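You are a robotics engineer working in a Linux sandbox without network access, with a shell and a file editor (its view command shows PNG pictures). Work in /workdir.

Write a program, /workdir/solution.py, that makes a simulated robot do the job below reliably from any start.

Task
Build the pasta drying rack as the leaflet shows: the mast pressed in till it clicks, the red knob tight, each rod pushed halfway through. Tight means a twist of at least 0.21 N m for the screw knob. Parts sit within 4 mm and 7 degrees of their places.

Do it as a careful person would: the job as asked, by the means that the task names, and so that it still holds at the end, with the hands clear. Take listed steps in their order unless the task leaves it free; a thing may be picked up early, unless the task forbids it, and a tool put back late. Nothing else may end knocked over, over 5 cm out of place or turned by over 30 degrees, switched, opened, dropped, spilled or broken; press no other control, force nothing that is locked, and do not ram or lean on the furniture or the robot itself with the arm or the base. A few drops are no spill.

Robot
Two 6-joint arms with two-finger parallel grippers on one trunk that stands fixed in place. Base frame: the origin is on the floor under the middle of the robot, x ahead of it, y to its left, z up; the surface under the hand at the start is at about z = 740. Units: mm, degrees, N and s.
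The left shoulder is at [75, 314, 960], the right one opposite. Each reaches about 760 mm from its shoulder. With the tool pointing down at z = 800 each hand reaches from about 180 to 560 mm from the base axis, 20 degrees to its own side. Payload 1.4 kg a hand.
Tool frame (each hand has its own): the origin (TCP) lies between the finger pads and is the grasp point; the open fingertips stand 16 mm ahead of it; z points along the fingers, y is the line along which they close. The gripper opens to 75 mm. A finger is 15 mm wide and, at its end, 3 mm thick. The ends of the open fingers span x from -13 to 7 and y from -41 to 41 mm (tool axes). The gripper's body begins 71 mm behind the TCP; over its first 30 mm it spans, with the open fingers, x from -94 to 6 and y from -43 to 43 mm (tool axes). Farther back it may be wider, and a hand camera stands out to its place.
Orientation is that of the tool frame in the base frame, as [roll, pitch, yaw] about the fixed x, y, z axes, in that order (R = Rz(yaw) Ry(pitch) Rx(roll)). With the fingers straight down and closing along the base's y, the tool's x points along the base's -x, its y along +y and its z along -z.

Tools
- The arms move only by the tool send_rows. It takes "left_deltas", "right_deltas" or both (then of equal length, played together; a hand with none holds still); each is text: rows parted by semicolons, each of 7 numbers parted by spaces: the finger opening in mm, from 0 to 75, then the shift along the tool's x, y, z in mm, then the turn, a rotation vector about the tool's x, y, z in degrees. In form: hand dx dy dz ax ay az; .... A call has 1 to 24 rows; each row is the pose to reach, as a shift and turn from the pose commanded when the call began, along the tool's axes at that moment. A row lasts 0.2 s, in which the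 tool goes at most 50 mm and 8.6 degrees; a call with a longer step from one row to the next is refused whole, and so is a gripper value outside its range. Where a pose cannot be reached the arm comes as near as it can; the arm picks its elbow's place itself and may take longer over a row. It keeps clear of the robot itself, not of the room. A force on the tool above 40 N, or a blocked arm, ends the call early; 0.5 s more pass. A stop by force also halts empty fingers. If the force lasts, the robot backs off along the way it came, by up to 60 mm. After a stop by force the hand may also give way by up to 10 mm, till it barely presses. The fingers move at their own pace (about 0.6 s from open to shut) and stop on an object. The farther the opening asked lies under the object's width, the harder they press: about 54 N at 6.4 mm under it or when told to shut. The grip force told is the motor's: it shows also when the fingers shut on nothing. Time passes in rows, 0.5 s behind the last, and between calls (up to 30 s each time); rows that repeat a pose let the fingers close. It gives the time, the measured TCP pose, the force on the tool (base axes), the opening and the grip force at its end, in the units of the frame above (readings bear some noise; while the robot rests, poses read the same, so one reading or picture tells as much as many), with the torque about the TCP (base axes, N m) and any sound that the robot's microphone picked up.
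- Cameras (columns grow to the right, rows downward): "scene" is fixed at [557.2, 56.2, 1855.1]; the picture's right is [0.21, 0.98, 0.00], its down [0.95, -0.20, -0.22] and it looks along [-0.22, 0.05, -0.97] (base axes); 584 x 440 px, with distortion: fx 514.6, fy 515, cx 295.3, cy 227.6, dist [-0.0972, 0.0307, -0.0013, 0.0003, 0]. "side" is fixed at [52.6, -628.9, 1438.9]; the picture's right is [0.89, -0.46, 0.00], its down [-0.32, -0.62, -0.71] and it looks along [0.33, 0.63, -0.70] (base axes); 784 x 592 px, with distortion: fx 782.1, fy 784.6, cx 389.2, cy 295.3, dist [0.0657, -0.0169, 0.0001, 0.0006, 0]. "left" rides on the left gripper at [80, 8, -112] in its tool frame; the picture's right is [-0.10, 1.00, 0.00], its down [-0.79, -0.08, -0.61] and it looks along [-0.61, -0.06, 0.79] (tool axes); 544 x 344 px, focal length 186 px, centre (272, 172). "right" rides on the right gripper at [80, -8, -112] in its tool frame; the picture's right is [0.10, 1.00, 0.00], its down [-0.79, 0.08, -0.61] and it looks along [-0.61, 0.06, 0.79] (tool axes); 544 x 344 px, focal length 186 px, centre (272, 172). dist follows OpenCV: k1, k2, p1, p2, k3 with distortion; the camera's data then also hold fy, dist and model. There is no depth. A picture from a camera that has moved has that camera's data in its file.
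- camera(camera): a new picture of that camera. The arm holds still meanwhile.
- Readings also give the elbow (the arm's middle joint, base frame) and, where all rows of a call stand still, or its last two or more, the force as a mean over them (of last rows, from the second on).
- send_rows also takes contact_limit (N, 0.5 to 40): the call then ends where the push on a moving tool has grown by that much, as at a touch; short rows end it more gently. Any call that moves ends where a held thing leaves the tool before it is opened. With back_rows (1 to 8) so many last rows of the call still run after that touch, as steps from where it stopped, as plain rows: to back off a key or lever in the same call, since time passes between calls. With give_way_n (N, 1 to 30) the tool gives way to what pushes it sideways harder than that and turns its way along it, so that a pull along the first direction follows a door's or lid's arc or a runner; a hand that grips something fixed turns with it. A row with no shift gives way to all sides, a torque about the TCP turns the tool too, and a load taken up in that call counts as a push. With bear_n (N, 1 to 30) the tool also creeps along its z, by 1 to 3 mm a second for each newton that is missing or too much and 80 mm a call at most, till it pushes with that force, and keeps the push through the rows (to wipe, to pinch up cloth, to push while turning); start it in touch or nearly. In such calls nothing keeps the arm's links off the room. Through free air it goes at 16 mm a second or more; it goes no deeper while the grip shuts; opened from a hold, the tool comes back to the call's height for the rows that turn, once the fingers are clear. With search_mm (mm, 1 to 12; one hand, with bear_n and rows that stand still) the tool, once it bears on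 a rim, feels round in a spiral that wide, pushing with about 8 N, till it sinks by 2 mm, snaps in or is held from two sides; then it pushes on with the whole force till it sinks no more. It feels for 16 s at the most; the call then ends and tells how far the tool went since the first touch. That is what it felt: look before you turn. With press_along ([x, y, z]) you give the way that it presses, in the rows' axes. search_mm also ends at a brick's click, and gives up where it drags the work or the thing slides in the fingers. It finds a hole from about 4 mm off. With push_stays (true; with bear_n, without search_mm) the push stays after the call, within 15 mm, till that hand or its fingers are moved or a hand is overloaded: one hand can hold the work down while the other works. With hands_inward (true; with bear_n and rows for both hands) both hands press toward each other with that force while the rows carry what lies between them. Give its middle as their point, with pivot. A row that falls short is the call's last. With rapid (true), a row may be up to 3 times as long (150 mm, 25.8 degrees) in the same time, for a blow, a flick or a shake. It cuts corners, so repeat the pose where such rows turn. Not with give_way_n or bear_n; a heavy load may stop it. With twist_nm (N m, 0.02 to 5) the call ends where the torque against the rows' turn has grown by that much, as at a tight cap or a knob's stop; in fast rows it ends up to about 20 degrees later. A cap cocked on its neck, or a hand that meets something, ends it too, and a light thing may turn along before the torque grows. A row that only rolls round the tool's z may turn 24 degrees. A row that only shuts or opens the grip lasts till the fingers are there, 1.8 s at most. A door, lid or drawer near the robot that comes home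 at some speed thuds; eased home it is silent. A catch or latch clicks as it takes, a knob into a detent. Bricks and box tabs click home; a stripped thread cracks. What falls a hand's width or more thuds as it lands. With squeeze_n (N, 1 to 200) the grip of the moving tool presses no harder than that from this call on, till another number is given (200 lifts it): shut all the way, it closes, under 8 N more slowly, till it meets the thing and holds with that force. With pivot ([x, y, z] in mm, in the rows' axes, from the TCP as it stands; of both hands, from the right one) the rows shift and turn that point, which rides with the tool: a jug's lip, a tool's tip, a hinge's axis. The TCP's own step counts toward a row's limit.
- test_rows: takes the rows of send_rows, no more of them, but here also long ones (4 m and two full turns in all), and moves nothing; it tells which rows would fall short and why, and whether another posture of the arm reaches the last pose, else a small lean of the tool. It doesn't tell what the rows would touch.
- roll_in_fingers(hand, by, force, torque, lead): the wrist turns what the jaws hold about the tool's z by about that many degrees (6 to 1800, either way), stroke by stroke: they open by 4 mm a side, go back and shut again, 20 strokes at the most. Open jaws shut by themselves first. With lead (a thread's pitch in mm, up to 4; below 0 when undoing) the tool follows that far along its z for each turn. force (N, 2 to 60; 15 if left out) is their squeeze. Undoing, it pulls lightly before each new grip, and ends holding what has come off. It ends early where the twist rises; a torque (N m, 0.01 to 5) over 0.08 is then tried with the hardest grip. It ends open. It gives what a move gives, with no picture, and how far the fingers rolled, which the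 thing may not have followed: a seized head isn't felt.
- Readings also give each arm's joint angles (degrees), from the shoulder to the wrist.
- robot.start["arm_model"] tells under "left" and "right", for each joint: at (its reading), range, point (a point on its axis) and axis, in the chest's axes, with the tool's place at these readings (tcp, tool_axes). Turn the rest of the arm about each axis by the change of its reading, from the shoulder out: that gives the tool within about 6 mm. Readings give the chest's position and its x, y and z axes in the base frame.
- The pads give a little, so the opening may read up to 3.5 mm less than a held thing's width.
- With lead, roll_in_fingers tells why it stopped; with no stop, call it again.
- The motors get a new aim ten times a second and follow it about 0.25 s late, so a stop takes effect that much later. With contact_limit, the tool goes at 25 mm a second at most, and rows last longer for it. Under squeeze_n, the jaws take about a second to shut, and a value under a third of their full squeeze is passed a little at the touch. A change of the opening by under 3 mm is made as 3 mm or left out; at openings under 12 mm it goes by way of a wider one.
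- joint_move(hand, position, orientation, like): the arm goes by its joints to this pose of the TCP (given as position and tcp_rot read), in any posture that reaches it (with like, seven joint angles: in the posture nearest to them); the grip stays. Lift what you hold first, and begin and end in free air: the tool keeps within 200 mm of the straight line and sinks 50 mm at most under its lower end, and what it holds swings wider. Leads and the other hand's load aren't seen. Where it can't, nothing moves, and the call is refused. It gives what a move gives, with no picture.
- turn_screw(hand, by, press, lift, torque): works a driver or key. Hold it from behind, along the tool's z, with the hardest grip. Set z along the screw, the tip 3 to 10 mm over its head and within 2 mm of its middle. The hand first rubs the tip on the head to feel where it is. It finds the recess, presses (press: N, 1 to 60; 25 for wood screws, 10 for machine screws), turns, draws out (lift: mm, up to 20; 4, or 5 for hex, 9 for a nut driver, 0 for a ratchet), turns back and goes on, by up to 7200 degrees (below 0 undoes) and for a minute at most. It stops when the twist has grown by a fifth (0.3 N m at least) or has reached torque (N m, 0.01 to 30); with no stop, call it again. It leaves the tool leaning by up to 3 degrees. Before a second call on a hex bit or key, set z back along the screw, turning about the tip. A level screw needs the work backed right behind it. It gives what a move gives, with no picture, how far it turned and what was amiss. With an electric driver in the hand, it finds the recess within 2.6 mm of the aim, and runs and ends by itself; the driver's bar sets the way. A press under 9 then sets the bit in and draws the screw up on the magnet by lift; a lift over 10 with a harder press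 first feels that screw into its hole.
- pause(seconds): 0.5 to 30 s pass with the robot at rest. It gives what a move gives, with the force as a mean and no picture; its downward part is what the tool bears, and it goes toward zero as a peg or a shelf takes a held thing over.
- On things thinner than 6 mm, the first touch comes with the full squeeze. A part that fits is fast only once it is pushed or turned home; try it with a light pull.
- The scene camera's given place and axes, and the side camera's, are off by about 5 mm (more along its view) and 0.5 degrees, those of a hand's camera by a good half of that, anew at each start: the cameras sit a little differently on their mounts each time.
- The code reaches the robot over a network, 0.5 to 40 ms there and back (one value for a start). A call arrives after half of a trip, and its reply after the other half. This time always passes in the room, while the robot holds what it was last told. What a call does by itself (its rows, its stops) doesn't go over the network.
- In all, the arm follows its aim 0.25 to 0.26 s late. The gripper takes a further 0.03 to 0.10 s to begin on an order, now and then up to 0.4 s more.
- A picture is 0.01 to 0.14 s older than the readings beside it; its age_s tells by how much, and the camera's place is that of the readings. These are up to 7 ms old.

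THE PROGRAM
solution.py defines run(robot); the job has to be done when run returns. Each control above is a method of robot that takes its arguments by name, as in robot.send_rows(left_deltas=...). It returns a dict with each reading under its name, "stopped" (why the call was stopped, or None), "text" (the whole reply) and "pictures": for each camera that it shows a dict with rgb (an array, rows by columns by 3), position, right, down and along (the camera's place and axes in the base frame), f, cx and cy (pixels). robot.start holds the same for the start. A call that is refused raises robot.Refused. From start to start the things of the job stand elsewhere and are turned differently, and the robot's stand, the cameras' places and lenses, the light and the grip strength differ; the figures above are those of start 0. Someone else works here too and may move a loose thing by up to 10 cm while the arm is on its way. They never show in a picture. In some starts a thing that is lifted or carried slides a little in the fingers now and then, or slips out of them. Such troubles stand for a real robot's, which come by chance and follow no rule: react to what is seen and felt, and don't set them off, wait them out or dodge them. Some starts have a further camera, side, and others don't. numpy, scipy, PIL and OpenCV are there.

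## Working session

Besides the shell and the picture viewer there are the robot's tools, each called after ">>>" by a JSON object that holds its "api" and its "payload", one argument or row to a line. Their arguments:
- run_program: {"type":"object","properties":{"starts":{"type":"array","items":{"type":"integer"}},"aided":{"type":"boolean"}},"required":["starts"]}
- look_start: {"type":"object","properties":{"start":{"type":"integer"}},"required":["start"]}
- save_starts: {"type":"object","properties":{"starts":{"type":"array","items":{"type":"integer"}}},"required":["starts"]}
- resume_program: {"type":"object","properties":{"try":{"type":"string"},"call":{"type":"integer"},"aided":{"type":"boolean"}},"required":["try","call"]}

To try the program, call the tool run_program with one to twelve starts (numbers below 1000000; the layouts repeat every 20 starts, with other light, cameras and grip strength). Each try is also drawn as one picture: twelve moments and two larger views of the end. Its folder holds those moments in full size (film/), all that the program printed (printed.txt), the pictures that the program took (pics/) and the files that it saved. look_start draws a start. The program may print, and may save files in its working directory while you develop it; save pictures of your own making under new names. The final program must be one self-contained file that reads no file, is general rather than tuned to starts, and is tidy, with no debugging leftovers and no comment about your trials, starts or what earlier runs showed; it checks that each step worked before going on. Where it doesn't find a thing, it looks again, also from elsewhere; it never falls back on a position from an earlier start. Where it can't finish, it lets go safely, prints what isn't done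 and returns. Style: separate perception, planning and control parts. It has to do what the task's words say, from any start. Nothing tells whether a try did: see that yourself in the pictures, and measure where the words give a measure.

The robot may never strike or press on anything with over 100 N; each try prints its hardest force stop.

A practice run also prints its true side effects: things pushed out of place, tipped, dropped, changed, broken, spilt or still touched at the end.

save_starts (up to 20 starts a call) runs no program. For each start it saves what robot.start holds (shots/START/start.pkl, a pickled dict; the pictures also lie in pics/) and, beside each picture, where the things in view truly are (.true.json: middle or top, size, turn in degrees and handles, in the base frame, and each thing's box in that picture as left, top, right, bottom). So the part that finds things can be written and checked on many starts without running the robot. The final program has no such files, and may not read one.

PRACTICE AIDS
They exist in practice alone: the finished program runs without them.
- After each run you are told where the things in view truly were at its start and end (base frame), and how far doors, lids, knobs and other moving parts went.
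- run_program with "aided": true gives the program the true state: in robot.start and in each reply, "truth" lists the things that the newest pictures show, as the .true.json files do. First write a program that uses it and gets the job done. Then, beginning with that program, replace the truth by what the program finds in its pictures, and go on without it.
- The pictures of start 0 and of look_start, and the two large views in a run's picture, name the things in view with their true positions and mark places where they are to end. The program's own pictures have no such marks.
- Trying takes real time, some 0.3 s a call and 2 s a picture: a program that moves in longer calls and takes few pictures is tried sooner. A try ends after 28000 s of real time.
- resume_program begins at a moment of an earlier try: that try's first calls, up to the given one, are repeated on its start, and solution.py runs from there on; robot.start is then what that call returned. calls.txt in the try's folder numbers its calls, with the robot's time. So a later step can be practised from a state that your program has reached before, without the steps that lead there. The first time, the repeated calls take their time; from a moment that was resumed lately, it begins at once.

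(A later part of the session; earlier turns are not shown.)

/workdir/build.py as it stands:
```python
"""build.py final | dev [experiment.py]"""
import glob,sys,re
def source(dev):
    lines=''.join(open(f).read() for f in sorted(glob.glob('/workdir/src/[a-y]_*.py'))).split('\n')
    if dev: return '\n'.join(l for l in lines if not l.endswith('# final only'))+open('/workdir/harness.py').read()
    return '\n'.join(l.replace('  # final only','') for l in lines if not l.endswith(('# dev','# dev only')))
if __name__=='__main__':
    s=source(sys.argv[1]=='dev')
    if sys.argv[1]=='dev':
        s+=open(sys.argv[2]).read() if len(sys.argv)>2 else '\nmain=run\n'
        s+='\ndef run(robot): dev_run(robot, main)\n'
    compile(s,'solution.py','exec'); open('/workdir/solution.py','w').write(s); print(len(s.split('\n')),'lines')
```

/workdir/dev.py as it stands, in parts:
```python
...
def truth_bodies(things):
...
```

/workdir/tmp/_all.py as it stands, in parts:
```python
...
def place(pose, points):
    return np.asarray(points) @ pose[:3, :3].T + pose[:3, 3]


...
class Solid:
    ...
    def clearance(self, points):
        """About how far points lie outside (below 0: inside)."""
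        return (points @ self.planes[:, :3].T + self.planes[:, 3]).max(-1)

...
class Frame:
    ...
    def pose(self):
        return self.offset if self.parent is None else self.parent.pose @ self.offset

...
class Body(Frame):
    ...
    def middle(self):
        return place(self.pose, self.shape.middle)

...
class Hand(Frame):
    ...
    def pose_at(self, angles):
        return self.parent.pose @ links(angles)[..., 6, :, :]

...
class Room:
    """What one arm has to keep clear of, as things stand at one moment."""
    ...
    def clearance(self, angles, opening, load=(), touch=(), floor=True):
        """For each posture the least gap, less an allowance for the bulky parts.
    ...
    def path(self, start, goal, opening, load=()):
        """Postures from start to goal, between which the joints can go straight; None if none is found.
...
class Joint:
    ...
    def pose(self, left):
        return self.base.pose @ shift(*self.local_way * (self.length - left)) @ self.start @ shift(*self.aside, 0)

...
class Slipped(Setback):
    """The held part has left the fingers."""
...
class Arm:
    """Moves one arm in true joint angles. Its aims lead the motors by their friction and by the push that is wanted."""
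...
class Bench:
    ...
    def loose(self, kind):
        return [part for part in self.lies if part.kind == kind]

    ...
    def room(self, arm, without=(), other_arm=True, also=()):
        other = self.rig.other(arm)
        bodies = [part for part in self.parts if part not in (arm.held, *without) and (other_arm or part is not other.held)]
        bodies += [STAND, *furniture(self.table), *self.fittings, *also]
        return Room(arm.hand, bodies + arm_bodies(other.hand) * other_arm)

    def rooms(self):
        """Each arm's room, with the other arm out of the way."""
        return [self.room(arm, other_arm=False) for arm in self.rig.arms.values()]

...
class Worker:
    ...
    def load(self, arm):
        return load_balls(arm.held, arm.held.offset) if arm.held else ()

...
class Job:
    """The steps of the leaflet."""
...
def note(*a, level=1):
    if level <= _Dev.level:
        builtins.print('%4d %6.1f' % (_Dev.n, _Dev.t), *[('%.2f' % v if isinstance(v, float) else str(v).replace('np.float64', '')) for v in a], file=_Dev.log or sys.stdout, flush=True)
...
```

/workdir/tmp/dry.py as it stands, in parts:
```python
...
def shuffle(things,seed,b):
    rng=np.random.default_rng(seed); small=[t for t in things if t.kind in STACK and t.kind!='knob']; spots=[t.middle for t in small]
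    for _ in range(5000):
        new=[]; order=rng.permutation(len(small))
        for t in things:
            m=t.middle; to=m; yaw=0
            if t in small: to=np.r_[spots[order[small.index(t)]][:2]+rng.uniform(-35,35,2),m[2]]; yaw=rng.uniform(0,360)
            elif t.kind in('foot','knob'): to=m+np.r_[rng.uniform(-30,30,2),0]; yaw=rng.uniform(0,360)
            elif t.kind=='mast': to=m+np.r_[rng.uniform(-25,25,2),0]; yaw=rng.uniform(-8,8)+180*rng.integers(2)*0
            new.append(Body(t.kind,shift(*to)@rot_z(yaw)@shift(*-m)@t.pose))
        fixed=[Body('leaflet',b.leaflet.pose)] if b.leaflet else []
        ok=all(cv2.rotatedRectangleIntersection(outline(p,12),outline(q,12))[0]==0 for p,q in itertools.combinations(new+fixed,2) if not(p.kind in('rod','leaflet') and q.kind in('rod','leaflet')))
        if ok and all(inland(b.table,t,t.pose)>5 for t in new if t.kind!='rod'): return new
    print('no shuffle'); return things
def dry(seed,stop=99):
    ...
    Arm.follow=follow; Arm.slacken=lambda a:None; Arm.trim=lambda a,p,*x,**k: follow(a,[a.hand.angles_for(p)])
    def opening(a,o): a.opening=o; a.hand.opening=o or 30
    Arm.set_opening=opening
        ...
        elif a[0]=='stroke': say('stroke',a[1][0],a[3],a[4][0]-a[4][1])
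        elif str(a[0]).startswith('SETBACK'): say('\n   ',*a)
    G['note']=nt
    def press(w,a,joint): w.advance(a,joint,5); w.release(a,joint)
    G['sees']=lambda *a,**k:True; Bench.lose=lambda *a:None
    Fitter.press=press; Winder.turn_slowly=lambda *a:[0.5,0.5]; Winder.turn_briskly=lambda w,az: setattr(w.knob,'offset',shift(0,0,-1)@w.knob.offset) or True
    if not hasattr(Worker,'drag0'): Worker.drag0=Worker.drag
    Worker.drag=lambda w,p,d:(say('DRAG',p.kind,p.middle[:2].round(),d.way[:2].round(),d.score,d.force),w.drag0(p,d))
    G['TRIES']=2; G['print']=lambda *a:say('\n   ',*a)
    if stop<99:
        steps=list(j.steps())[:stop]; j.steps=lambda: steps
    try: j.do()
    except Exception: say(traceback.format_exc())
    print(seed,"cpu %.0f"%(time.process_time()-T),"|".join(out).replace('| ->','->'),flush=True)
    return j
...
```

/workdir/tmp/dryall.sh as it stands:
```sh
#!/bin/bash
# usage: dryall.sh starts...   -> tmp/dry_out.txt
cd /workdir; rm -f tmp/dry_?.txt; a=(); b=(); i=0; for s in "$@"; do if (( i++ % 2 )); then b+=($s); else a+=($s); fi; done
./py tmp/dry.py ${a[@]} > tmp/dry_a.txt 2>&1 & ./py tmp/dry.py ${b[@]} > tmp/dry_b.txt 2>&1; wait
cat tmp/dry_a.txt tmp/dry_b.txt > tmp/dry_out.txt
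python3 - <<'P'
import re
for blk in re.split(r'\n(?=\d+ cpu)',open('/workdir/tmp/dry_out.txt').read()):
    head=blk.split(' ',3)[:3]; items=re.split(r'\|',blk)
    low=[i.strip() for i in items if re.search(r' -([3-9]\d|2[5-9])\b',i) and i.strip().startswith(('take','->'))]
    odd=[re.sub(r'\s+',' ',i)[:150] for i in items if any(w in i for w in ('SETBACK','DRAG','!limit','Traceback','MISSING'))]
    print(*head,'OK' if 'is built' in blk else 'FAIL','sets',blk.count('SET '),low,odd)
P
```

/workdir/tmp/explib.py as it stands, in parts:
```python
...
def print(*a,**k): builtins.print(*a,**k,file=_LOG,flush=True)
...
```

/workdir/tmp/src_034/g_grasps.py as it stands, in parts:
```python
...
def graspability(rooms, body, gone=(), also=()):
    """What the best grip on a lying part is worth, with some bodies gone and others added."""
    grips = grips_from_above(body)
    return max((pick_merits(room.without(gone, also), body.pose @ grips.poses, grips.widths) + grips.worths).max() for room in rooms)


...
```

```bash
cd /workdir; grep -A5 "^1002 cpu\|^1014 cpu" tmp/dry_out.txt | cut -c1-700; sed -n 252,322p src/g_grasps.py; sed -n 1,50p src/f_room.py; sed -n 83,166p src/f_room.py
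```

```text
1002 cpu 5 take mast l -10|-> l -5 |goal [350.00 20.00] -179 from [423.00 -65.00] -170 [] -9 left|take short  l -14|-> l -6 stop15|take spacer l -15|-> l -7 |take medium l -10|-> l -6 stop15|DRAG spacer [183.00 315.00] [70.00 5.00] -34 3|
    SETBACK at 'put the spacer on': no clear path  ['attempt', 'stack_up', 'mount', 'fetch', '<lambda>', 'drag', 'go']|DRAG spacer [183.00 315.00] [70.00 5.00] -34 3|
    SETBACK at 'put the spacer on': no clear path  ['attempt', 'stack_up', 'mount', 'fetch', '<lambda>', 'drag', 'go']|
    Not done: put the spacer on; put the long block on; put the collar on; set the knob on; tighten the knob; push rod 1 through the short block; push rod 2 through the short block; push rod 1 through the medium block; push rod 2 through the medium block; push rod 1 through the long block; push rod 2 through the long block; see that the rods are halfway through
1004 cpu 14 take mast l -14|-> l -8 |goal [350.00 20.00] 91 from [431.00 -1.00] 90 [] -9 left|take short  l -6|-> l -3 |take spacer l -12|-> l -9 stop15|take medium l -6|-> l -2 |take spacer l -11|-> l -8 |take long b l -9|-> l -4 |take collar l -12|-> l -10 |take knob r -5|-> r -3 |stroke l 44 120|
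    The knob holds against a twist of 0.50 N m.|take rod r -20|-> r -8 |take rod r -7|-> r -2 |take rod r -10|-> r -2 |take rod r -6|-> r -1 |take rod r -19|-> r -11 |take rod r -8|-> r -1 |
--
1014 cpu 8 take mast l -14|-> l -11 |goal [350.00 20.00] 91 from [362.00 39.00] 66 [] -9 right|take short  l -11|SET [310.00 195.00]|take short  r -6|-> r -3 |take spacer l -12|-> l -9 stop15|take medium l -11|-> l -7 stop15|take spacer l -12|SET [470.00 155.00]|take spacer l -10|-> l -7 |take long b l -6|-> l -3 |take collar l -12|-> l -10 |
    SETBACK at 'set the knob on': the knob can't be gripped  ['attempt', 'set_knob', 'mount', 'fetch']|
    SETBACK at 'set the knob on': the knob can't be gripped  ['attempt', 'set_knob', 'mount', 'fetch']|
    Not done: set the knob on; tighten the knob; push rod 1 through the short block; push rod 2 through the short block; push rod 1 through the medium block; push rod 2 through the medium block; push rod 1 through the long block; push rod 2 through the long block; see that the rods are halfway through
1016 cpu 14 take mast l -17|SET [355.00 410.00]|take mast l -12|-> l -6 |goal [410.00 40.00] -82 from [500.00 -64.00] -77 [] -7 right|take short  l -15|-> l -5 |take spacer l -12|-> l -7 |take medium l -6|-> l -2 |take spacer l -11|-> l -8 |take long b l -7|-> l -3 |take collar l -13|-> l -10 |take knob l -8|-> l -3 |stroke l 48 120|
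    The knob holds against a twist of 0.50 N m.|take rod r -16|-> r -11 |take rod r -9|-> r -2 |take rod r -12|-> r -4 |take rod r -6|-> r -1 |take rod r -7|-> r -0 |take rod r -7|-> r -0 |


def hooking_tools(body, azimuth):
    """Poses at which the shut fingertips reach toward the azimuth, to just behind a lying part or onto its top.

    Each comes with the force to bear down with, and with its drawback.
    """
    corners, ahead, rows = place(body.pose, body.shape.corners), rot_z(azimuth)[:2, 0], []
    rim, top = ConvexHull(corners[:, :2]).equations, corners[:, 2].max()
    edge = np.min(-(rim[:, :2] @ body.middle[:2] + rim[:, 2]) / np.maximum(rim[:, :2] @ ahead, 1e-6))
    for tilt, roll in itertools.product((-30, -15, 0, 15, 25, 35, 45, 55, 62, 67), range(-135, 181, 45)):
        overhang, axes = max(tilt + 40 * (abs(roll) > 90), 0), tool_axes(azimuth, tilt) @ rot_z(roll) @ shift(0, 0, -16)
        if overhang < 63:
            behind = body.middle[:2] + ahead * (edge + 12 + overhang / 8 + 6 * (abs(roll) > 90))
            rows.append((shift(*behind, max(top - 9, TABLE_Z + 7)) @ axes, 0.0, overhang / 8))
        if tilt > 40 and abs(roll) == 90:
            rows += [(shift(*body.middle[:2] + ahead * way, top + 1.5) @ axes, 3.0, 20 - way / 4) for way in (edge - 6, 0)]
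    return map(np.array, zip(*rows))


def best_drag(rooms, body, table, loose):
    """The best way to draw a part that can't be gripped to where it can. The loose parts that it would bump into have to go first."""
    drags, things = [], [one for one in rooms[0].bodies if one is not body and one.kind not in ("table", "walls")]
    for askew, length in itertools.product(np.arange(0, 360, 22.5), (70, 120)):
        azimuth = heading(body.pose[:2, 0] + body.pose[:2, 2]) + askew
        way = -length * rot_z(azimuth)[:3, 0]
        end, (tools, forces, drawbacks) = body.at(shift(*way) @ body.pose), hooking_tools(body, azimuth)
        bumps = in_the_way(swept(body, end.pose), things, 6)
        if inland(table, body, end.pose) < min(inland(table, body, body.pose), 20) or not set(bumps) <= set(loose):
            continue
        steps, others = [shift(0, 0, RISE), shift(), shift(*way / 2), shift(*way), shift(*way + RISE * EZ)], [body, *bumps]
        merits = np.array([merits_along(room.without(others), np.stack([step @ tools for step in steps], 1), 0) for room in rooms])
        arm, tool = np.unravel_index((merits - drawbacks).argmax(), merits.shape)
        if merits[arm, tool] > HOPELESS and all(graspability(rooms, one) > HOPELESS for one in bumps):
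            score = merits[arm, tool] - drawbacks[tool] + max(graspability(rooms, end, others), -45) - length / 50 - 8 * len(bumps)
            score -= abs(wrapped(askew, 90)) / 2.5 * (body.shape.size.max() > 50)
            drags.append(Drag(score, rooms[arm].hand.side, tools[tool], way, forces[tool], bumps))
    return best_of(drags)


def viewpoints(room, mount, target, way, count=36):
    """Postures from which the hand's camera looks at the target from all sorts of sides, the likelier ones first."""
    hand = room.hand
    axes = np.array([tool_axes(azimuth, tilt) @ rot_z(roll) for azimuth in range(0, 360, 15) for tilt in range(-30, 106, 15)
                     for roll in (-90, -45, 0, 45, 90)])
    spots = np.array([(15, 0, 60), (25, 0, 100), (20, 0, 160), (40, 0, 230), (35, 75, 30), (35, -75, 30), (20, 100, 80),
                      (20, -100, 80), (20, 150, 140), (20, -150, 140)])
    angles = hand.angles_for(shift(*target) @ axes[:, None] @ np.array([shift(*-spot) for spot in spots])).reshape(-1, 6)
    angles = np.vstack([hand.angles, angles[hand.leeway(angles) > 6]])
    cameras = hand.pose_at(angles) @ mount
    local, rays = (inverse(cameras) @ (*target, 1))[:, :3], target - cameras[:, :3, 3]
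    costs = 2 * np.log(np.linalg.norm(rays, axis=1)) - 0.5 * unit(rays) @ way + 0.3 * np.abs(local[:, :2] / local[:, 2:]).max(1)
    costs += np.minimum(travel(angles, hand.angles), 300) / 1000 + np.exp(-hand.leeway(angles) / 6)
    order = np.argsort(costs)
    order = order[(np.abs(local[order, :2]) < local[order, 2:] * (1.0, 0.62)).all(1)][:2400]
    order = order[room.clearance(angles[order], hand.opening) > TRANSIT_MARGIN + 3] if len(order) else order
    sides = np.round(unit(rays[order]) * 4.5)
    firsts = np.sort(np.unique(sides, axis=0, return_index=True)[1])
    return angles[np.union1d(order[firsts][:count], order[order == 0])]


# =====================================================================================
# Planning: the rack
# =====================================================================================

STACK = ["short block", "spacer", "medium block", "spacer", "long block", "collar", "knob"]
SEATS = SHOULDER + np.cumsum([0] + [SHAPES[kind].size[2] for kind in STACK[:-1]])
BUILT_RACK = (Shape(WOOD).add_solid(box(both(70), both(70), (0, FOOT_HEIGHT))).add_solid(drum(20, (0, 340)))
              .add_solid(drum(70, (180, 305))))
FIRST_STROKE, KNOB_GRIP, SNAP_FORCE = 60.0, 19.0, 22.0



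# =====================================================================================
# Planning: clearances and paths
# =====================================================================================

FAR = 30.0
TRANSIT_MARGIN = 12.0


def load_balls(body, pose):
    """Balls round a body, which is at the pose in the tool frame."""
    balls = []
    for solid in body.shape.solids:
        half = np.ptp(solid.corners, axis=0) / 2
        way, radius = np.eye(3)[half.argmax()] * half.max(), np.hypot(*np.sort(half)[:2])
        count = int(np.clip(2 * half.max() / radius, 2, 22))
        ends = place(pose, [solid.middle - way * (1 - 1 / count), solid.middle + way * (1 - 1 / count)])
        balls.append(chain((*ends[0], radius), (*ends[1], radius), count))
    return np.vstack(balls)


def furniture(table):
    """The table, and a wall at each of its three far edges."""
    (front, right), (back, left) = table
    top = Shape(MAT).add_solid(box((front - 10, 2000), both(2000), (TABLE_Z - 200, TABLE_Z)))
    walls = Shape(MAT).add_solid(box((back - 10, 2000), both(2000), (0, 2000)))
    walls.add_solid(box(both(2000), (-2000, right - 10), (0, 2000))).add_solid(box((front, 2000), (left + 30, 2000), (0, 930)))
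    return [Body("table", np.eye(4), shape=top), Body("walls", np.eye(4), shape=walls)]


class Room:
    """What one arm has to keep clear of, as things stand at one moment."""

    def __init__(self, hand, bodies):
        self.hand, self.bodies, self.solids = hand, list(bodies), []
        for body in bodies:
            pose = body.pose
            back, grow = inverse(pose), {"hand": 12.0, "link": 12.0, "stand": 8.0}.get(body.kind, 0.0)
            self.solids += [(body, place(pose, solid.middle), solid.radius + grow, solid.planes @ back - (0, 0, 0, grow))
                            for solid in body.shape.solids]

    def without(self, bodies, also=()):
        return Room(self.hand, [body for body in self.bodies if body not in bodies] + list(also))

    def gap(self, balls):
        """The least gap between balls and all but the table."""
        return min(((planes[:, :3] @ balls[:, :3].T + planes[:, 3:]).max(0) - balls[:, 3]).min()
                   for body, _, _, planes in self.solids if body.kind != "table")

        return np.where(np.isnan(angles).any(1), -99.0, gaps)

    def path(self, start, goal, opening, load=()):
        """Postures from start to goal, between which the joints can go straight; None if none is found.

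        Near its ends the path may be as tight as they are. A narrower one is taken only if there is no wide one.
        """
        ends = np.array([start, goal])
        gaps, leeway = self.clearance(ends, opening, load), min(self.hand.leeway(ends).min(), 3) - 0.1
        poses = self.hand.pose_at(ends)
        hints = np.vstack([*map(self.hand.angles_for, (shift(0, 0, 70) @ poses, poses @ shift(0, 0, -70), shift(0, 0, 150) @ poses)),
                           ends - (0, 15, 5, 0, 0, 0), ends - (0, 35, -10, 0, 0, 0), [np.r_[end[0], FOLDED[1:]] for end in ends]])

        def free(postures, margin, least, rise):
            needed = np.minimum(margin, (least + rise * travel(postures[:, None], ends)).min(1))
            return (self.clearance(postures, opening, load) >= needed) & (self.hand.leeway(postures) > leeway)

        for demands in ((TRANSIT_MARGIN, gaps - 1, 0.1), (8, np.minimum(gaps - 1, 0.6 * gaps), 0.03)) if gaps[1] > -3 else ():
            tree = Tree(ends, lambda postures: free(postures, *demands))
            route = tree.join(hints[self.hand.leeway(hints) > 3])
            if route is not None:
                return tree.shortened(route)
        return None


class Tree:
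    """Free postures that grow out from the two ends of a path till they can be joined."""

    def __init__(self, ends, free):
        self.nodes, self.parents, self.roots, self.free = ends, [0, 1], np.array([0, 1]), free

    def passable(self, a, b):
        postures = np.linspace(a, b, int(travel(a, b) / 10) + 2)
        return all(self.free(part).all() for part in (postures[len(postures) // 16::max(len(postures) // 8, 1)], postures))

    def grow(self, root, targets, reach):
        """Goes from the nearest nodes toward the targets, as far as the way is free."""
        mine = np.flatnonzero(self.roots == root)
        nearest = mine[travel(targets[:, None], self.nodes[mine]).argmin(1)]
        starts = self.nodes[nearest]
        shares = np.minimum(np.arange(10, reach + 1, 10)[:, None] / (travel(starts, targets) + 1e-6), 1)
        lines = starts + shares[..., None] * (targets - starts)
        steps = np.minimum.accumulate(self.free(lines.reshape(-1, 6)).reshape(shares.shape)).sum(0)
        grown = np.flatnonzero(steps)
        self.nodes = np.vstack([self.nodes, lines[steps[grown] - 1, grown]])
        self.parents, self.roots = self.parents + list(nearest[grown]), np.r_[self.roots, [root] * len(grown)]

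    def branch(self, node):
        return [self.nodes[node]] + (self.branch(self.parents[node]) if node > 1 else [])

    def join(self, hints):
        rng, blocked = np.random.default_rng(0), np.zeros((2, 2))
        for number in range(25):
            blocked = np.pad(blocked, (0, len(self.nodes) - len(blocked)))
            lengths = travel(self.nodes[:, None], self.nodes) + np.where(self.roots[:, None] < self.roots, blocked, np.inf)
            for _ in range(min(8, np.isfinite(lengths).sum())):
                a, b = np.unravel_index(lengths.argmin(), lengths.shape)
                if self.passable(self.nodes[a], self.nodes[b]):
                    return np.array(self.branch(a)[::-1] + self.branch(b))
                for costs in (lengths, blocked):
                    costs[a] += 40
                    costs[:, b] += 40
                    costs[a, b] = np.inf
            for root in (0, 1):
                around = rng.choice(self.nodes[self.roots == root], 12) + rng.normal(size=(12, 6)) * (12, 12, 14, 20, 25, 33)
                targets = np.vstack([around, rng.uniform(*JOINT_RANGES.T, (4, 6)), rng.choice(self.nodes[self.roots != root], 4)])
                self.grow(root, *((targets, 120) if number or not len(hints) else (hints, 400)))
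        return None

    def shortened(self, route):
        """The route with its corners cut."""
        for _ in range(4 * (len(route) > 2)):
            points, route = np.vstack([np.linspace(a, b, 3, endpoint=False) for a, b in itertools.pairwise(route)] + [route[-1]]), [0]
            while route[-1] < len(points) - 1:
                here, sure = route[-1], route[-1] // 3 * 3 + 3
                route.append(next((k for k in range(len(points) - 1, sure, -1) if self.passable(points[here], points[k])), sure))
            route = points[route[::-1]]
        return route


FOLDED = np.array([0, -50, 125, 55, 0, 0], float)


def travel(a, b):
```

```bash
cd /workdir; cat > tmp/r3.py <<'EOF'
import sys; sys.path.insert(0,'/workdir/tmp')
from dry import *
for seed in map(int,sys.argv[1:]):
    j=dry(seed,3); b=j.bench
    print([(p.kind,p.middle[:2].round()) for p in b.lies], b.table)
    k=b.loose('knob')[0]; print('grasp',graspability(b.rooms(),k))
    j=dry(seed); b=j.bench
    print([(p.kind,p.middle[:2].round(),round(graspability(b.rooms(),p))) for p in b.lies if p.kind!='foot'])
    print([a.hand.angles for a in j.fitter.arms],[a.hand.barred for a in j.fitter.arms])
EOF
./py tmp/r3.py 1014 1002 | cut -c1-900 | grep -v "Not done\|SETBACK\|cpu"; grep -n "def work_places" -A32 src/g_grasps.py; grep -n "^STAND" -A4 src/*.py
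```

```text
    The rack is built.
[('foot', array([362.00, 39.00])), ('short block', array([243.00, 291.00])), ('rod', array([341.00, -126.00])), ('rod', array([353.00, -160.00])), ('spacer', array([240.00, 420.00])), ('medium block', array([358.00, 351.00])), ('rod', array([365.00, -194.00])), ('rod', array([377.00, -228.00])), ('spacer', array([290.00, 569.00])), ('long block', array([504.00, 406.00])), ('rod', array([388.00, -262.00])), ('rod', array([400.00, -296.00])), ('collar', array([425.00, 276.00])), ('knob', array([175.00, 13.00]))] [[150.00 -535.00]
 [852.00 675.05]]
grasp -100.0
[('rod', array([341.00, -126.00]), -5), ('rod', array([353.00, -160.00]), -5), ('rod', array([365.00, -194.00]), -7), ('rod', array([377.00, -228.00]), -7), ('rod', array([388.00, -262.00]), -5), ('rod', array([400.00, -296.00]), -5), ('knob', array([175.00, 13.00]), -100)]
[array([60.00, -50.00, 125.00, 55.00, -0.00, 0.00]), array([-45.00, -50.00, 125.00, 55.00, 0.00, -0.00])] [[], []]
    The rack is built.
[('foot', array([423.00, -65.00])), ('short block', array([501.00, 361.00])), ('rod', array([375.00, -229.00])), ('rod', array([376.00, -265.00])), ('spacer', array([307.00, 379.00])), ('medium block', array([319.00, 212.00])), ('rod', array([377.00, -301.00])), ('rod', array([378.00, -337.00])), ('spacer', array([183.00, 315.00])), ('long block', array([333.00, 449.00])), ('rod', array([379.00, -373.00])), ('rod', array([380.00, -409.00])), ('collar', array([488.00, 193.00])), ('knob', array([305.00, -133.00]))] [[150.00 -673.00]
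 [849.00 551.00]]
grasp -1.945006519357799
[('rod', array([375.00, -229.00]), -5), ('rod', array([376.00, -265.00]), -5), ('rod', array([377.00, -301.00]), -7), ('rod', array([378.00, -337.00]), -7), ('spacer', array([183.00, 315.00]), -100), ('long block', array([333.00, 449.00]), -2), ('rod', array([379.00, -373.00]), -5), ('rod', array([380.00, -409.00]), -5), ('collar', array([488.00, 193.00]), -2), ('knob', array([305.00, -133.00]), -2)]
[array([90.00, -50.00, 125.00, 55.00, 0.00, 0.00]), array([-75.00, -50.00, 125.00, 55.00, 0.00, -0.00])] [[array([-4.25, 32.47, 125.93, 66.28, 6.10, 83.87]), array([15.48, 32.67, 125.46, 66.33, -7.82, -82.10])], []]
442:def work_places(foot, table, loose, fixed):
443-    """Poses for the foot at which the left arm reaches blocks that lie both ways, and the right arm the rods: best first."""
444-    options = []
445-    for x, y, side in itertools.product(range(330, 500, 20), range(-20, 121, 20), (0, 1)):
446-        yaw = wrapped(bearing("left", np.array([x, y])) + 45 - heading(foot.pose[:3, 0]), 90)
447-        yaw -= side * 90 * np.sign(yaw)
448-        pose = shift(x, y, TABLE_Z) @ rot_z(heading(foot.pose[:3, 0]) + yaw)
449-        if abs(yaw) < 56 and place(pose, foot.shape.corners)[:, 0].min() > table[0, 0] + 12:
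450-            reach = np.linalg.norm(pose[:2, 3] - SHOULDERS["left"][:2, 3])
451-            cost = ((reach - 405) / 30) ** 2 + ((y - 25) / 45) ** 2 + np.linalg.norm(pose[:3, 3] - foot.pose[:3, 3]) / 150
452-            options.append((cost + abs(yaw) / 60, pose))
453-    options.sort(key=lambda option: option[0])
454-    rated = []
455-    for cost, pose in options[:50]:
456-        sweep = swept(foot, pose)
457-        if not in_the_way(sweep, fixed, 8):
458-            rated.append((cost + sum(1.5 + 4 * (part.kind == "rod") for part in in_the_way(sweep, loose)), pose))
459-    return [pose for _, pose in sorted(rated, key=lambda option: option[0])]
460-
461-
462-def best_slide(rooms, rack, goal):
463-    """The best grip on the standing mast by which to slide the rack till the foot is at the goal: a plan in the foot's frame."""
464-    foot, plans = rack[0], []
465-    options = list(itertools.product(range(0, 360, 90), (70, 78, 86, 95, -60, -70, -80, -90), (90, 110, 130, 150)))
466-    grips = np.array([shift(0, 0, z) @ tool_axes(azimuth, tilt) @ shift(0, 0, -3) for azimuth, tilt, z in options])
467-    near = np.stack([foot.pose @ grips, foot.pose @ grips @ shift(0, 0, -HOVER)], 1)
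468-    far = np.stack([blend(foot.pose, goal, share) @ grips for share in (0.33, 0.67, 1)] + [goal @ grips @ shift(0, 0, -HOVER)], 1)
469-    for room in rooms:
470-        merits = merits_along(room, near, open_width(28)) + merits_along(room.without(rack), far, open_width(28))
471-        merits -= np.array(options)[:, 2] / 20
472-        plans.append(merits.max() > HOPELESS and Plan(merits.max(), room.hand.side, grips[merits.argmax()], 28, 0, 0))
473-    return best_of(plans)
474-
src/c_arm.py:191:STAND = Body("stand", np.eye(4), shape=Shape(BLACK).add_solid(box((-80, 170), both(425), (792, 850)))
src/c_arm.py-192-             .add_solid(box((-85, -15), both(35), (850, 1400))).add_solid(box((-170, 60), both(120), (1400, 1650)))
src/c_arm.py-193-             .add_solid(box((18, 102), (258, 342), (850, 995))).add_solid(box((18, 102), (-342, -258), (850, 995))))
```

```bash
cd /workdir; cat > tmp/r4.py <<'EOF'
from dev import *
rows=[]
for s in range(20):
    things=[]
    for f in glob.glob(f'/workdir/shots/{s}/pics/*.true.json'):
        d=json.load(open(f))
        for t in truth_bodies(d['things'] if isinstance(d,dict) else d):
            if not any(np.linalg.norm(t.middle-u.middle)<5 for u in things): things.append(t)
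    rows+=[(place(t.pose,t.shape.corners)[:,0].min(),t.middle[0],t.middle[1],t.kind,s) for t in things]
for r in sorted(rows)[:10]: print(np.round(r[:3]),r[3:])
for r in sorted(rows,key=lambda r:-r[1])[:6]: print(np.round(r[:3]),r[3:])
EOF
./py tmp/r4.py
```

```text
[167.00 326.00 192.00] ('mast', 19)
[170.00 329.00 186.00] ('mast', 14)
[178.00 194.00 -6.00] ('knob', 14)
[179.00 197.00 327.00] ('spacer', 8)
[181.00 296.00 -191.00] ('rod', 19)
[182.00 196.00 295.00] ('spacer', 2)
[182.00 341.00 104.00] ('mast', 7)
[185.00 223.00 156.00] ('medium block', 13)
[188.00 303.00 -445.00] ('rod', 1)
[191.00 210.00 246.00] ('short block', 1)
[697.00 756.00 265.00] ('medium block', 16)
[727.00 746.00 84.00] ('spacer', 5)
[711.00 730.00 254.00] ('spacer', 9)
[670.00 697.00 266.00] ('medium block', 11)
[680.00 695.00 -159.00] ('knob', 5)
[646.00 689.00 61.00] ('short block', 12)
```

```bash
cd /workdir; sed -i "s/G\['TRIES'\]=2;/G['TRIES']=int(os.environ.get('TRIES',2));/" tmp/dry.py; TRIES=8 ./py tmp/dry.py 1002 | cut -c1-260; cat > tmp/r5.py <<'EOF'
import sys; sys.path.insert(0,'/workdir/tmp')
from dry import *
P=Room.path
def path(room,start,goal,opening,load=()):
    r=P(room,start,goal,opening,load)
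    if r is None:
        print('no path',start,goal,opening,room.clearance(np.array([start,goal]),opening,load),room.hand.pose_at(goal)[:3,2:].T)
        for b in room.bodies:
            g=Room(room.hand,[b]).clearance(goal,opening,load)
            if g<20: print('   ',b.kind,g)
    return r
Room.path=path
dry(1002)
EOF
./py tmp/r5.py | cut -c1-200 | head -30
```

```text
1002 cpu 9 take mast l -10|-> l -5 |goal [350.00 20.00] -179 from [423.00 -65.00] -170 [] -9 left|take short  l -14|-> l -6 stop15|take spacer l -15|-> l -7 |take medium l -10|-> l -6 stop15|DRAG spacer [183.00 315.00] [70.00 5.00] -34 3|
    SETBACK at 'put the spacer on': no clear path  ['attempt', 'stack_up', 'mount', 'fetch', '<lambda>', 'drag', 'go']|DRAG spacer [183.00 315.00] [70.00 5.00] -34 3|
    SETBACK at 'put the spacer on': no clear path  ['attempt', 'stack_up', 'mount', 'fetch', '<lambda>', 'drag', 'go']|DRAG spacer [183.00 315.00] [67.00 -22.00] -35 3|
    SETBACK at 'put the spacer on': no clear path  ['attempt', 'stack_up', 'mount', 'fetch', '<lambda>', 'drag', 'go']|DRAG spacer [183.00 315.00] [62.00 32.00] -37 3|
    SETBACK at 'put the spacer on': no clear path  ['attempt', 'stack_up', 'mount', 'fetch', '<lambda>', 'drag', 'go']|DRAG spacer [183.00 315.00] [67.00 -22.00] -37 3|
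    SETBACK at 'put the spacer on': no clear path  ['attempt', 'stack_up', 'mount', 'fetch', '<lambda>', 'drag', 'go']|DRAG spacer [183.00 315.00] [53.00 -46.00] -41 3|
    SETBACK at 'put the spacer on': no clear path  ['attempt', 'stack_up', 'mount', 'fetch', '<lambda>', 'drag', 'go']|DRAG spacer [183.00 315.00] [67.00 -22.00] -43 3|
    SETBACK at 'put the spacer on': no clear path  ['attempt', 'stack_up', 'mount', 'fetch', '<lambda>', 'drag', 'go']|DRAG spacer [183.00 315.00] [46.00 53.00] -43 3|
    SETBACK at 'put the spacer on': no clear path  ['attempt', 'stack_up', 'mount', 'fetch', '<lambda>', 'drag', 'go']|
    Not done: put the spacer on; put the long block on; put the collar on; set the knob on; tighten the knob; push rod 1 through the short block; push rod 2 through the short block; push rod 1 through the medium block; push rod 2 through the medium block; push
no path [-62.35 2.63 98.19 51.07 -43.21 -52.02] [-4.25 32.47 125.93 66.28 6.10 83.87] 30 [18.25 -7.95] [[-0.71 -0.05 -0.71]
 [194.38 315.91 806.81]]
    spacer [16.66]
    stand [-7.95]
no path [-62.35 2.63 98.19 51.07 -43.21 -52.02] [-4.25 32.47 125.93 66.28 6.10 83.87] 30 [18.25 -7.95] [[-0.71 -0.05 -0.71]
 [194.38 315.91 806.81]]
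    spacer [16.66]
    stand [-7.95]
no path [-62.35 2.63 98.19 51.07 -43.21 -52.02] [15.48 32.67 125.46 66.33 -7.82 -82.10] 30 [18.25 -8.13] [[-0.71 -0.05 -0.71]
 [194.38 315.91 806.81]]
    spacer [16.66]
    stand [-8.13]
no path [-62.35 2.63 98.19 51.07 -43.21 -52.02] [15.48 32.67 125.46 66.33 -7.82 -82.10] 30 [18.25 -8.13] [[-0.71 -0.05 -0.71]
 [194.38 315.91 806.81]]
    spacer [16.66]
    stand [-8.13]
1002 cpu 5 take mast l -10|-> l -5 |goal [350.00 20.00] -179 from [423.00 -65.00] -170 [] -9 left|take short  l -14|-> l -6 stop15|take spacer l -15|-> l -7 |take medium l -10|-> l -6 stop15|DRAG spac
    SETBACK at 'put the spacer on': no clear path  ['attempt', 'stack_up', 'mount', 'fetch', '<lambda>', 'drag', 'go']|DRAG spacer [183.00 315.00] [70.00 5.00] -34 3|
    SETBACK at 'put the spacer on': no clear path  ['attempt', 'stack_up', 'mount', 'fetch', '<lambda>', 'drag', 'go']|
    Not done: put the spacer on; put the long block on; put the collar on; set the knob on; tighten the knob; push rod 1 through the short block; push rod 2 through the short block; push rod 1 through
```

```bash
cd /workdir; sed -i "s/a.hand.opening=o or 30/a.hand.opening=o/" tmp/dry.py; sed -i "s/inland(b.table,t,t.pose)>5 for/inland(b.table,t,t.pose)>(16 if t.kind=='mast' else 24) for/" tmp/dry.py; export TRIES=4; time tmp/dryall.sh 1002 $(seq 1028 1086) 2>&1 | grep -v "OK sets [0-9] \[\] \[\]" | cut -c1-330; grep -c "no shuffle" tmp/dry_out.txt
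```

```text
1029 cpu 19 OK sets 3 ['take short  l -37'] []
1039 cpu 15 OK sets 2 ['take rod r -26'] []
1041 cpu 15 OK sets 2 ['take short  l -27'] []
1045 cpu 20 OK sets 2 [] ['DRAG spacer [768.00 117.00] [-107.00 55.00] -22 3']
1065 cpu 21 OK sets 2 [] ['DRAG spacer [768.00 118.00] [-66.00 22.00] -24 3']
1069 cpu 20 OK sets 3 [] ['DRAG medium block [760.00 241.00] [-66.00 24.00] -27 0']
1032 cpu 19 OK sets 3 [] ['DRAG collar [696.00 36.00] [-106.00 56.00] -19 0']
1034 cpu 15 OK sets 3 ['take knob l -25'] []
1040 cpu 14 OK sets 1 [] [" SETBACK at 'put the short block on': no clear path ['attempt', 'stack_up', 'mount', 'fetch', 'take', 'go']"]
1042 cpu 15 OK sets 1 [] ['DRAG spacer [199.00 261.00] [28.00 -64.00] -19 0']
1056 cpu 15 OK sets 1 [] ['DRAG long block [783.00 266.00] [-104.00 -59.00] -33 3']
1068 cpu 20 OK sets 0 [] ['DRAG short block [191.00 353.00] [69.00 -14.00] -26 3']
2
real	8m27.252s
user	16m26.397s
sys	0m1.995s
```

```bash
cd /workdir; grep -H "SETBACK.*\(left the tool\|slipped\|fallen\)" runs/*/log.txt | sed 's/stopped in row//; s/; the commanded pose is now the measured one//; s/the held thing left the tool//' | cut -c6-220 | awk '!s[$0]++' | head -30; ls runs | sed 's/_start.*//' | uniq -c | awk '{printf "%s:%s ",$2,$1}'
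```

```text
025_start2/log.txt: 309  480.6 SETBACK at 'put the long block on':  6 (left hand):   ['attempt', 'stack_up', 'mount', 'fetch', 'take', 'follow', 'send']
025_start5/log.txt: 103  159.6 SETBACK at 'put the short block on':  6 (right hand):   ['attempt', 'stack_up', 'mount', 'fetch', 'take', 'follow', 'send']
028_start80/log.txt:  88  142.2 SETBACK at 'put the short block on':  7 (left hand):   ['attempt', 'stack_up', 'mount', 'approach', 'go', 'follow', 'send']
028_start82/log.txt: 767 1217.4 SETBACK at 'push rod 2 through the long block':  6 (right hand):   ['attempt', 'thread_rod', 'mount', 'approach', 'go', 'follow', 'send']
028_start87/log.txt:  94  146.4 SETBACK at 'put the short block on':  6 (right hand):   ['attempt', 'stack_up', 'mount', 'fetch', 'take', 'follow', 'send']
028_start87/log.txt: 268  408.3 SETBACK at 'put the long block on':  6 (left hand):   ['attempt', 'stack_up', 'mount', 'fetch', 'take', 'follow', 'send']
028_start87/log.txt: 593 1000.5 SETBACK at 'push rod 1 through the short block':  6 (left hand):   ['attempt', 'thread_rod', 'mount', 'fetch', 'take', 'follow', 'send']
034_start95/log.txt: 392  496.6 SETBACK at 'put the long block on':  6 (left hand):   ['attempt', 'stack_up', 'mount', 'fetch', 'take', 'follow', 'send']
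002:1 003:1 004:2 005:1 006:2 007:1 008:1 009:1 010:2 011:2 012:1 013:1 014:2 015:1 016:1 017:1 018:1 019:1 020:1 021:1 022:1 025:6 026:4 027:12 028:12 029:1 030:1 031:1 032:1 033:1 034:12 
```

```bash
cd /workdir; cat harness.py | sed -n 1,21p; sed -n 34,80p harness.py; cat tmp/e31.py
```

```text
# ---- development harness (not part of the final program) ----
import builtins, pickle, traceback, time, os, io, sys
np.set_printoptions(precision=2, suppress=True, linewidth=220, formatter={'float': lambda v: '%.2f' % v})
class _Dev:
    log = None; robot = None; calls = None; first = 0; traces = []; level = 1; pics = True; snaps = True; n = 0; t = 0; start = None
def note(*a, level=1):
    if level <= _Dev.level:
        builtins.print('%4d %6.1f' % (_Dev.n, _Dev.t), *[('%.2f' % v if isinstance(v, float) else str(v).replace('np.float64', '')) for v in a], file=_Dev.log or sys.stdout, flush=True)
def show(edges, estimator):
    p = edges.picture; name = getattr(p, 'tag', 'x')
    if len(edges):
        note('  pic', name, 'sup %.2f/%d' % edges.support(), ' '.join('%s:%.2f/%d' % (b.kind[:5], *edges.support(b)) for b in edges.bodies if edges.support(b)[1] > 5 and edges.support(b)[0] < .8))
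    if _Dev.pics:
        s = 2; im = cv2.resize((255 * (p.rgb / 255) ** 0.75).astype(np.uint8)[:, :, ::-1], None, fx=s, fy=s, interpolation=cv2.INTER_CUBIC)
        if len(edges):
            trust = edges.misses(0.7)[1]
            for u, o, w in zip(p.project(edges.points())[0], edges.outline, trust):
                cv2.circle(im, tuple(np.round(((u + 0.5) * s - 0.5) * 16).astype(int)), 12, (0, 0, 255) if o and w < .1 else (0, 255, 255) if o else (255, 0, 255), -1, cv2.LINE_AA, 4)
        os.makedirs('fit', exist_ok=True); cv2.imwrite('fit/%s.jpg' % name, im, [1, 88])
_picture = Rig.picture
def _tagged(self, name, data=None):
    p = _picture(self, name, data); p.tag = '%04d_%s' % (_Dev.n, name); return p
Rig.picture = _tagged
def _shared():
    return {**{'shape' + k: v for k, v in SHAPES.items()}, **{'lie%d' % k: v for k, v in enumerate(LIES)}, 'stand': STAND}
def save_state(job, name, quiet=False):
    ids = {id(v): k for k, v in _shared().items()}
    class P(pickle.Pickler):
        def persistent_id(s, o):
            if isinstance(o, _Robot) or type(o).__name__ == 'Replay': return 'robot'
            if isinstance(o, type) and globals().get(o.__name__) is o: return 'class:' + o.__name__
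            return ids.get(id(o))
    os.makedirs('st', exist_ok=True)
    with open(('st/%s.pkl' if quiet else 'state_%s.pkl') % name, 'wb') as f: P(f).dump((job, _Dev.n))
    if not quiet: note('STATE', name, 'call', _Dev.n)
def load_state(path, robot):
    table = {**_shared(), 'robot': robot}
    class U(pickle.Unpickler):
        def persistent_load(s, k): return globals()[k[6:]] if k.startswith('class:') else table[k]
    job, _Dev.n = U(open(path, 'rb')).load(); return job
def _snap(cls, name):
    inner = getattr(cls, name)
    def outer(self, *a, **k):
        if _Dev.log and _Dev.snaps: save_state((self, name, a, k), '%04d_%s' % (_Dev.n, name), True)
        return inner(self, *a, **k)
    setattr(cls, name, outer)
for _n in ('inspect', 'confirm'): _snap(Worker, _n)
def dev_run(robot, main):
    _Dev.calls = open('log.pkl', 'wb'); pickle.dump(robot.start, _Dev.calls); _Dev.log = open('log.txt', 'w'); t = time.process_time(); w = time.time()
    try: main(_Robot(robot))
    except BaseException: note(traceback.format_exc()); builtins.print('CRASH', traceback.format_exc()[-300:])
    note('END cpu %.0f real %.0f' % (time.process_time() - t, time.time() - w))
    _Dev.calls.close(); open('first.txt', 'w').write(str(_Dev.first)); note('mem', __import__('resource').getrusage(0).ru_maxrss // 1024); pickle.dump(_Dev.traces, open('traces.pkl', 'wb'))


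def spy(winder):
    robot = winder.fitter.rig.robot
    if not getattr(_Dev, 'spy', False): return ''
    t = robot.camera(camera='scene').get('truth'); t = t['things'] if isinstance(t, dict) else t
    d = {x['name']: x for x in t or []}
    if 'screw knob' not in d: return None
    rel = d['screw knob']['yaw'] - heading(winder.bench.rack[1].pose[:3, 0])
    return 'rel %.0f z %.0f capture %.0f' % (rel % 360, d['screw knob']['centre'][2], (rel + winder.fitter.wound) % 90)
def main(robot):
    j = Job(robot); j.do()
    k = int(os.getcwd().split('start')[-1])
    if k % 2 and getattr(j, 'done', 0) == 19:
        joint = j.rods[k // 2 % 6]; note('TEST recentre', k // 2 % 6)
        try: j.fitter.recentre(joint)
        except Setback as e: note('SETBACK test', e)
        j.fitter.stand_down()
```

```bash
cd /workdir; cat > tmp/e40.py <<'EOF'
import random
_send = Arm.send
class _Drop: plan = {}; rng = random.Random(int(os.getcwd().split('start')[-1]) if 'start' in os.getcwd() else 0)
def _dropping(self, aims, **options):
    part = self.held
    if part and self.lifted and len(aims) >= 6:
        names = [f.name for f in traceback.extract_stack()]
        if _Drop.plan.setdefault(id(part), _Drop.rng.choice(['take', 'go', 'go'])) == names[-3]:
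            _Drop.plan[id(part)] = None
            k = _Drop.rng.choice([6, 7, 7, 9])
            _send(self, aims[:k])
            note('DROP', part.kind, names[-3], k, part.middle, part.pose[:3, 2])
            self.opening = min(75, self.width + 16); _send(self, [self.aim] * 2)
            self.opening = 0; _send(self, [self.aim] * 3)
            t = self.rig.robot.camera(camera='scene').get('truth'); t = t['things'] if isinstance(t, dict) else t
            note('LANDED', [(np.round(x['centre']), round(x['yaw']), round(x['tilt'])) for x in t or [] if part.kind.split()[0] in x['name'] and 'rest' not in x['name'] and x['centre'][2] < 900])
            raise Slipped('test drop')
    return _send(self, aims, **options)
Arm.send = _dropping
Job.tighten_knob = lambda job: None
main = run
EOF
python3 build.py dev tmp/e40.py
```

```text
3252 lines
```

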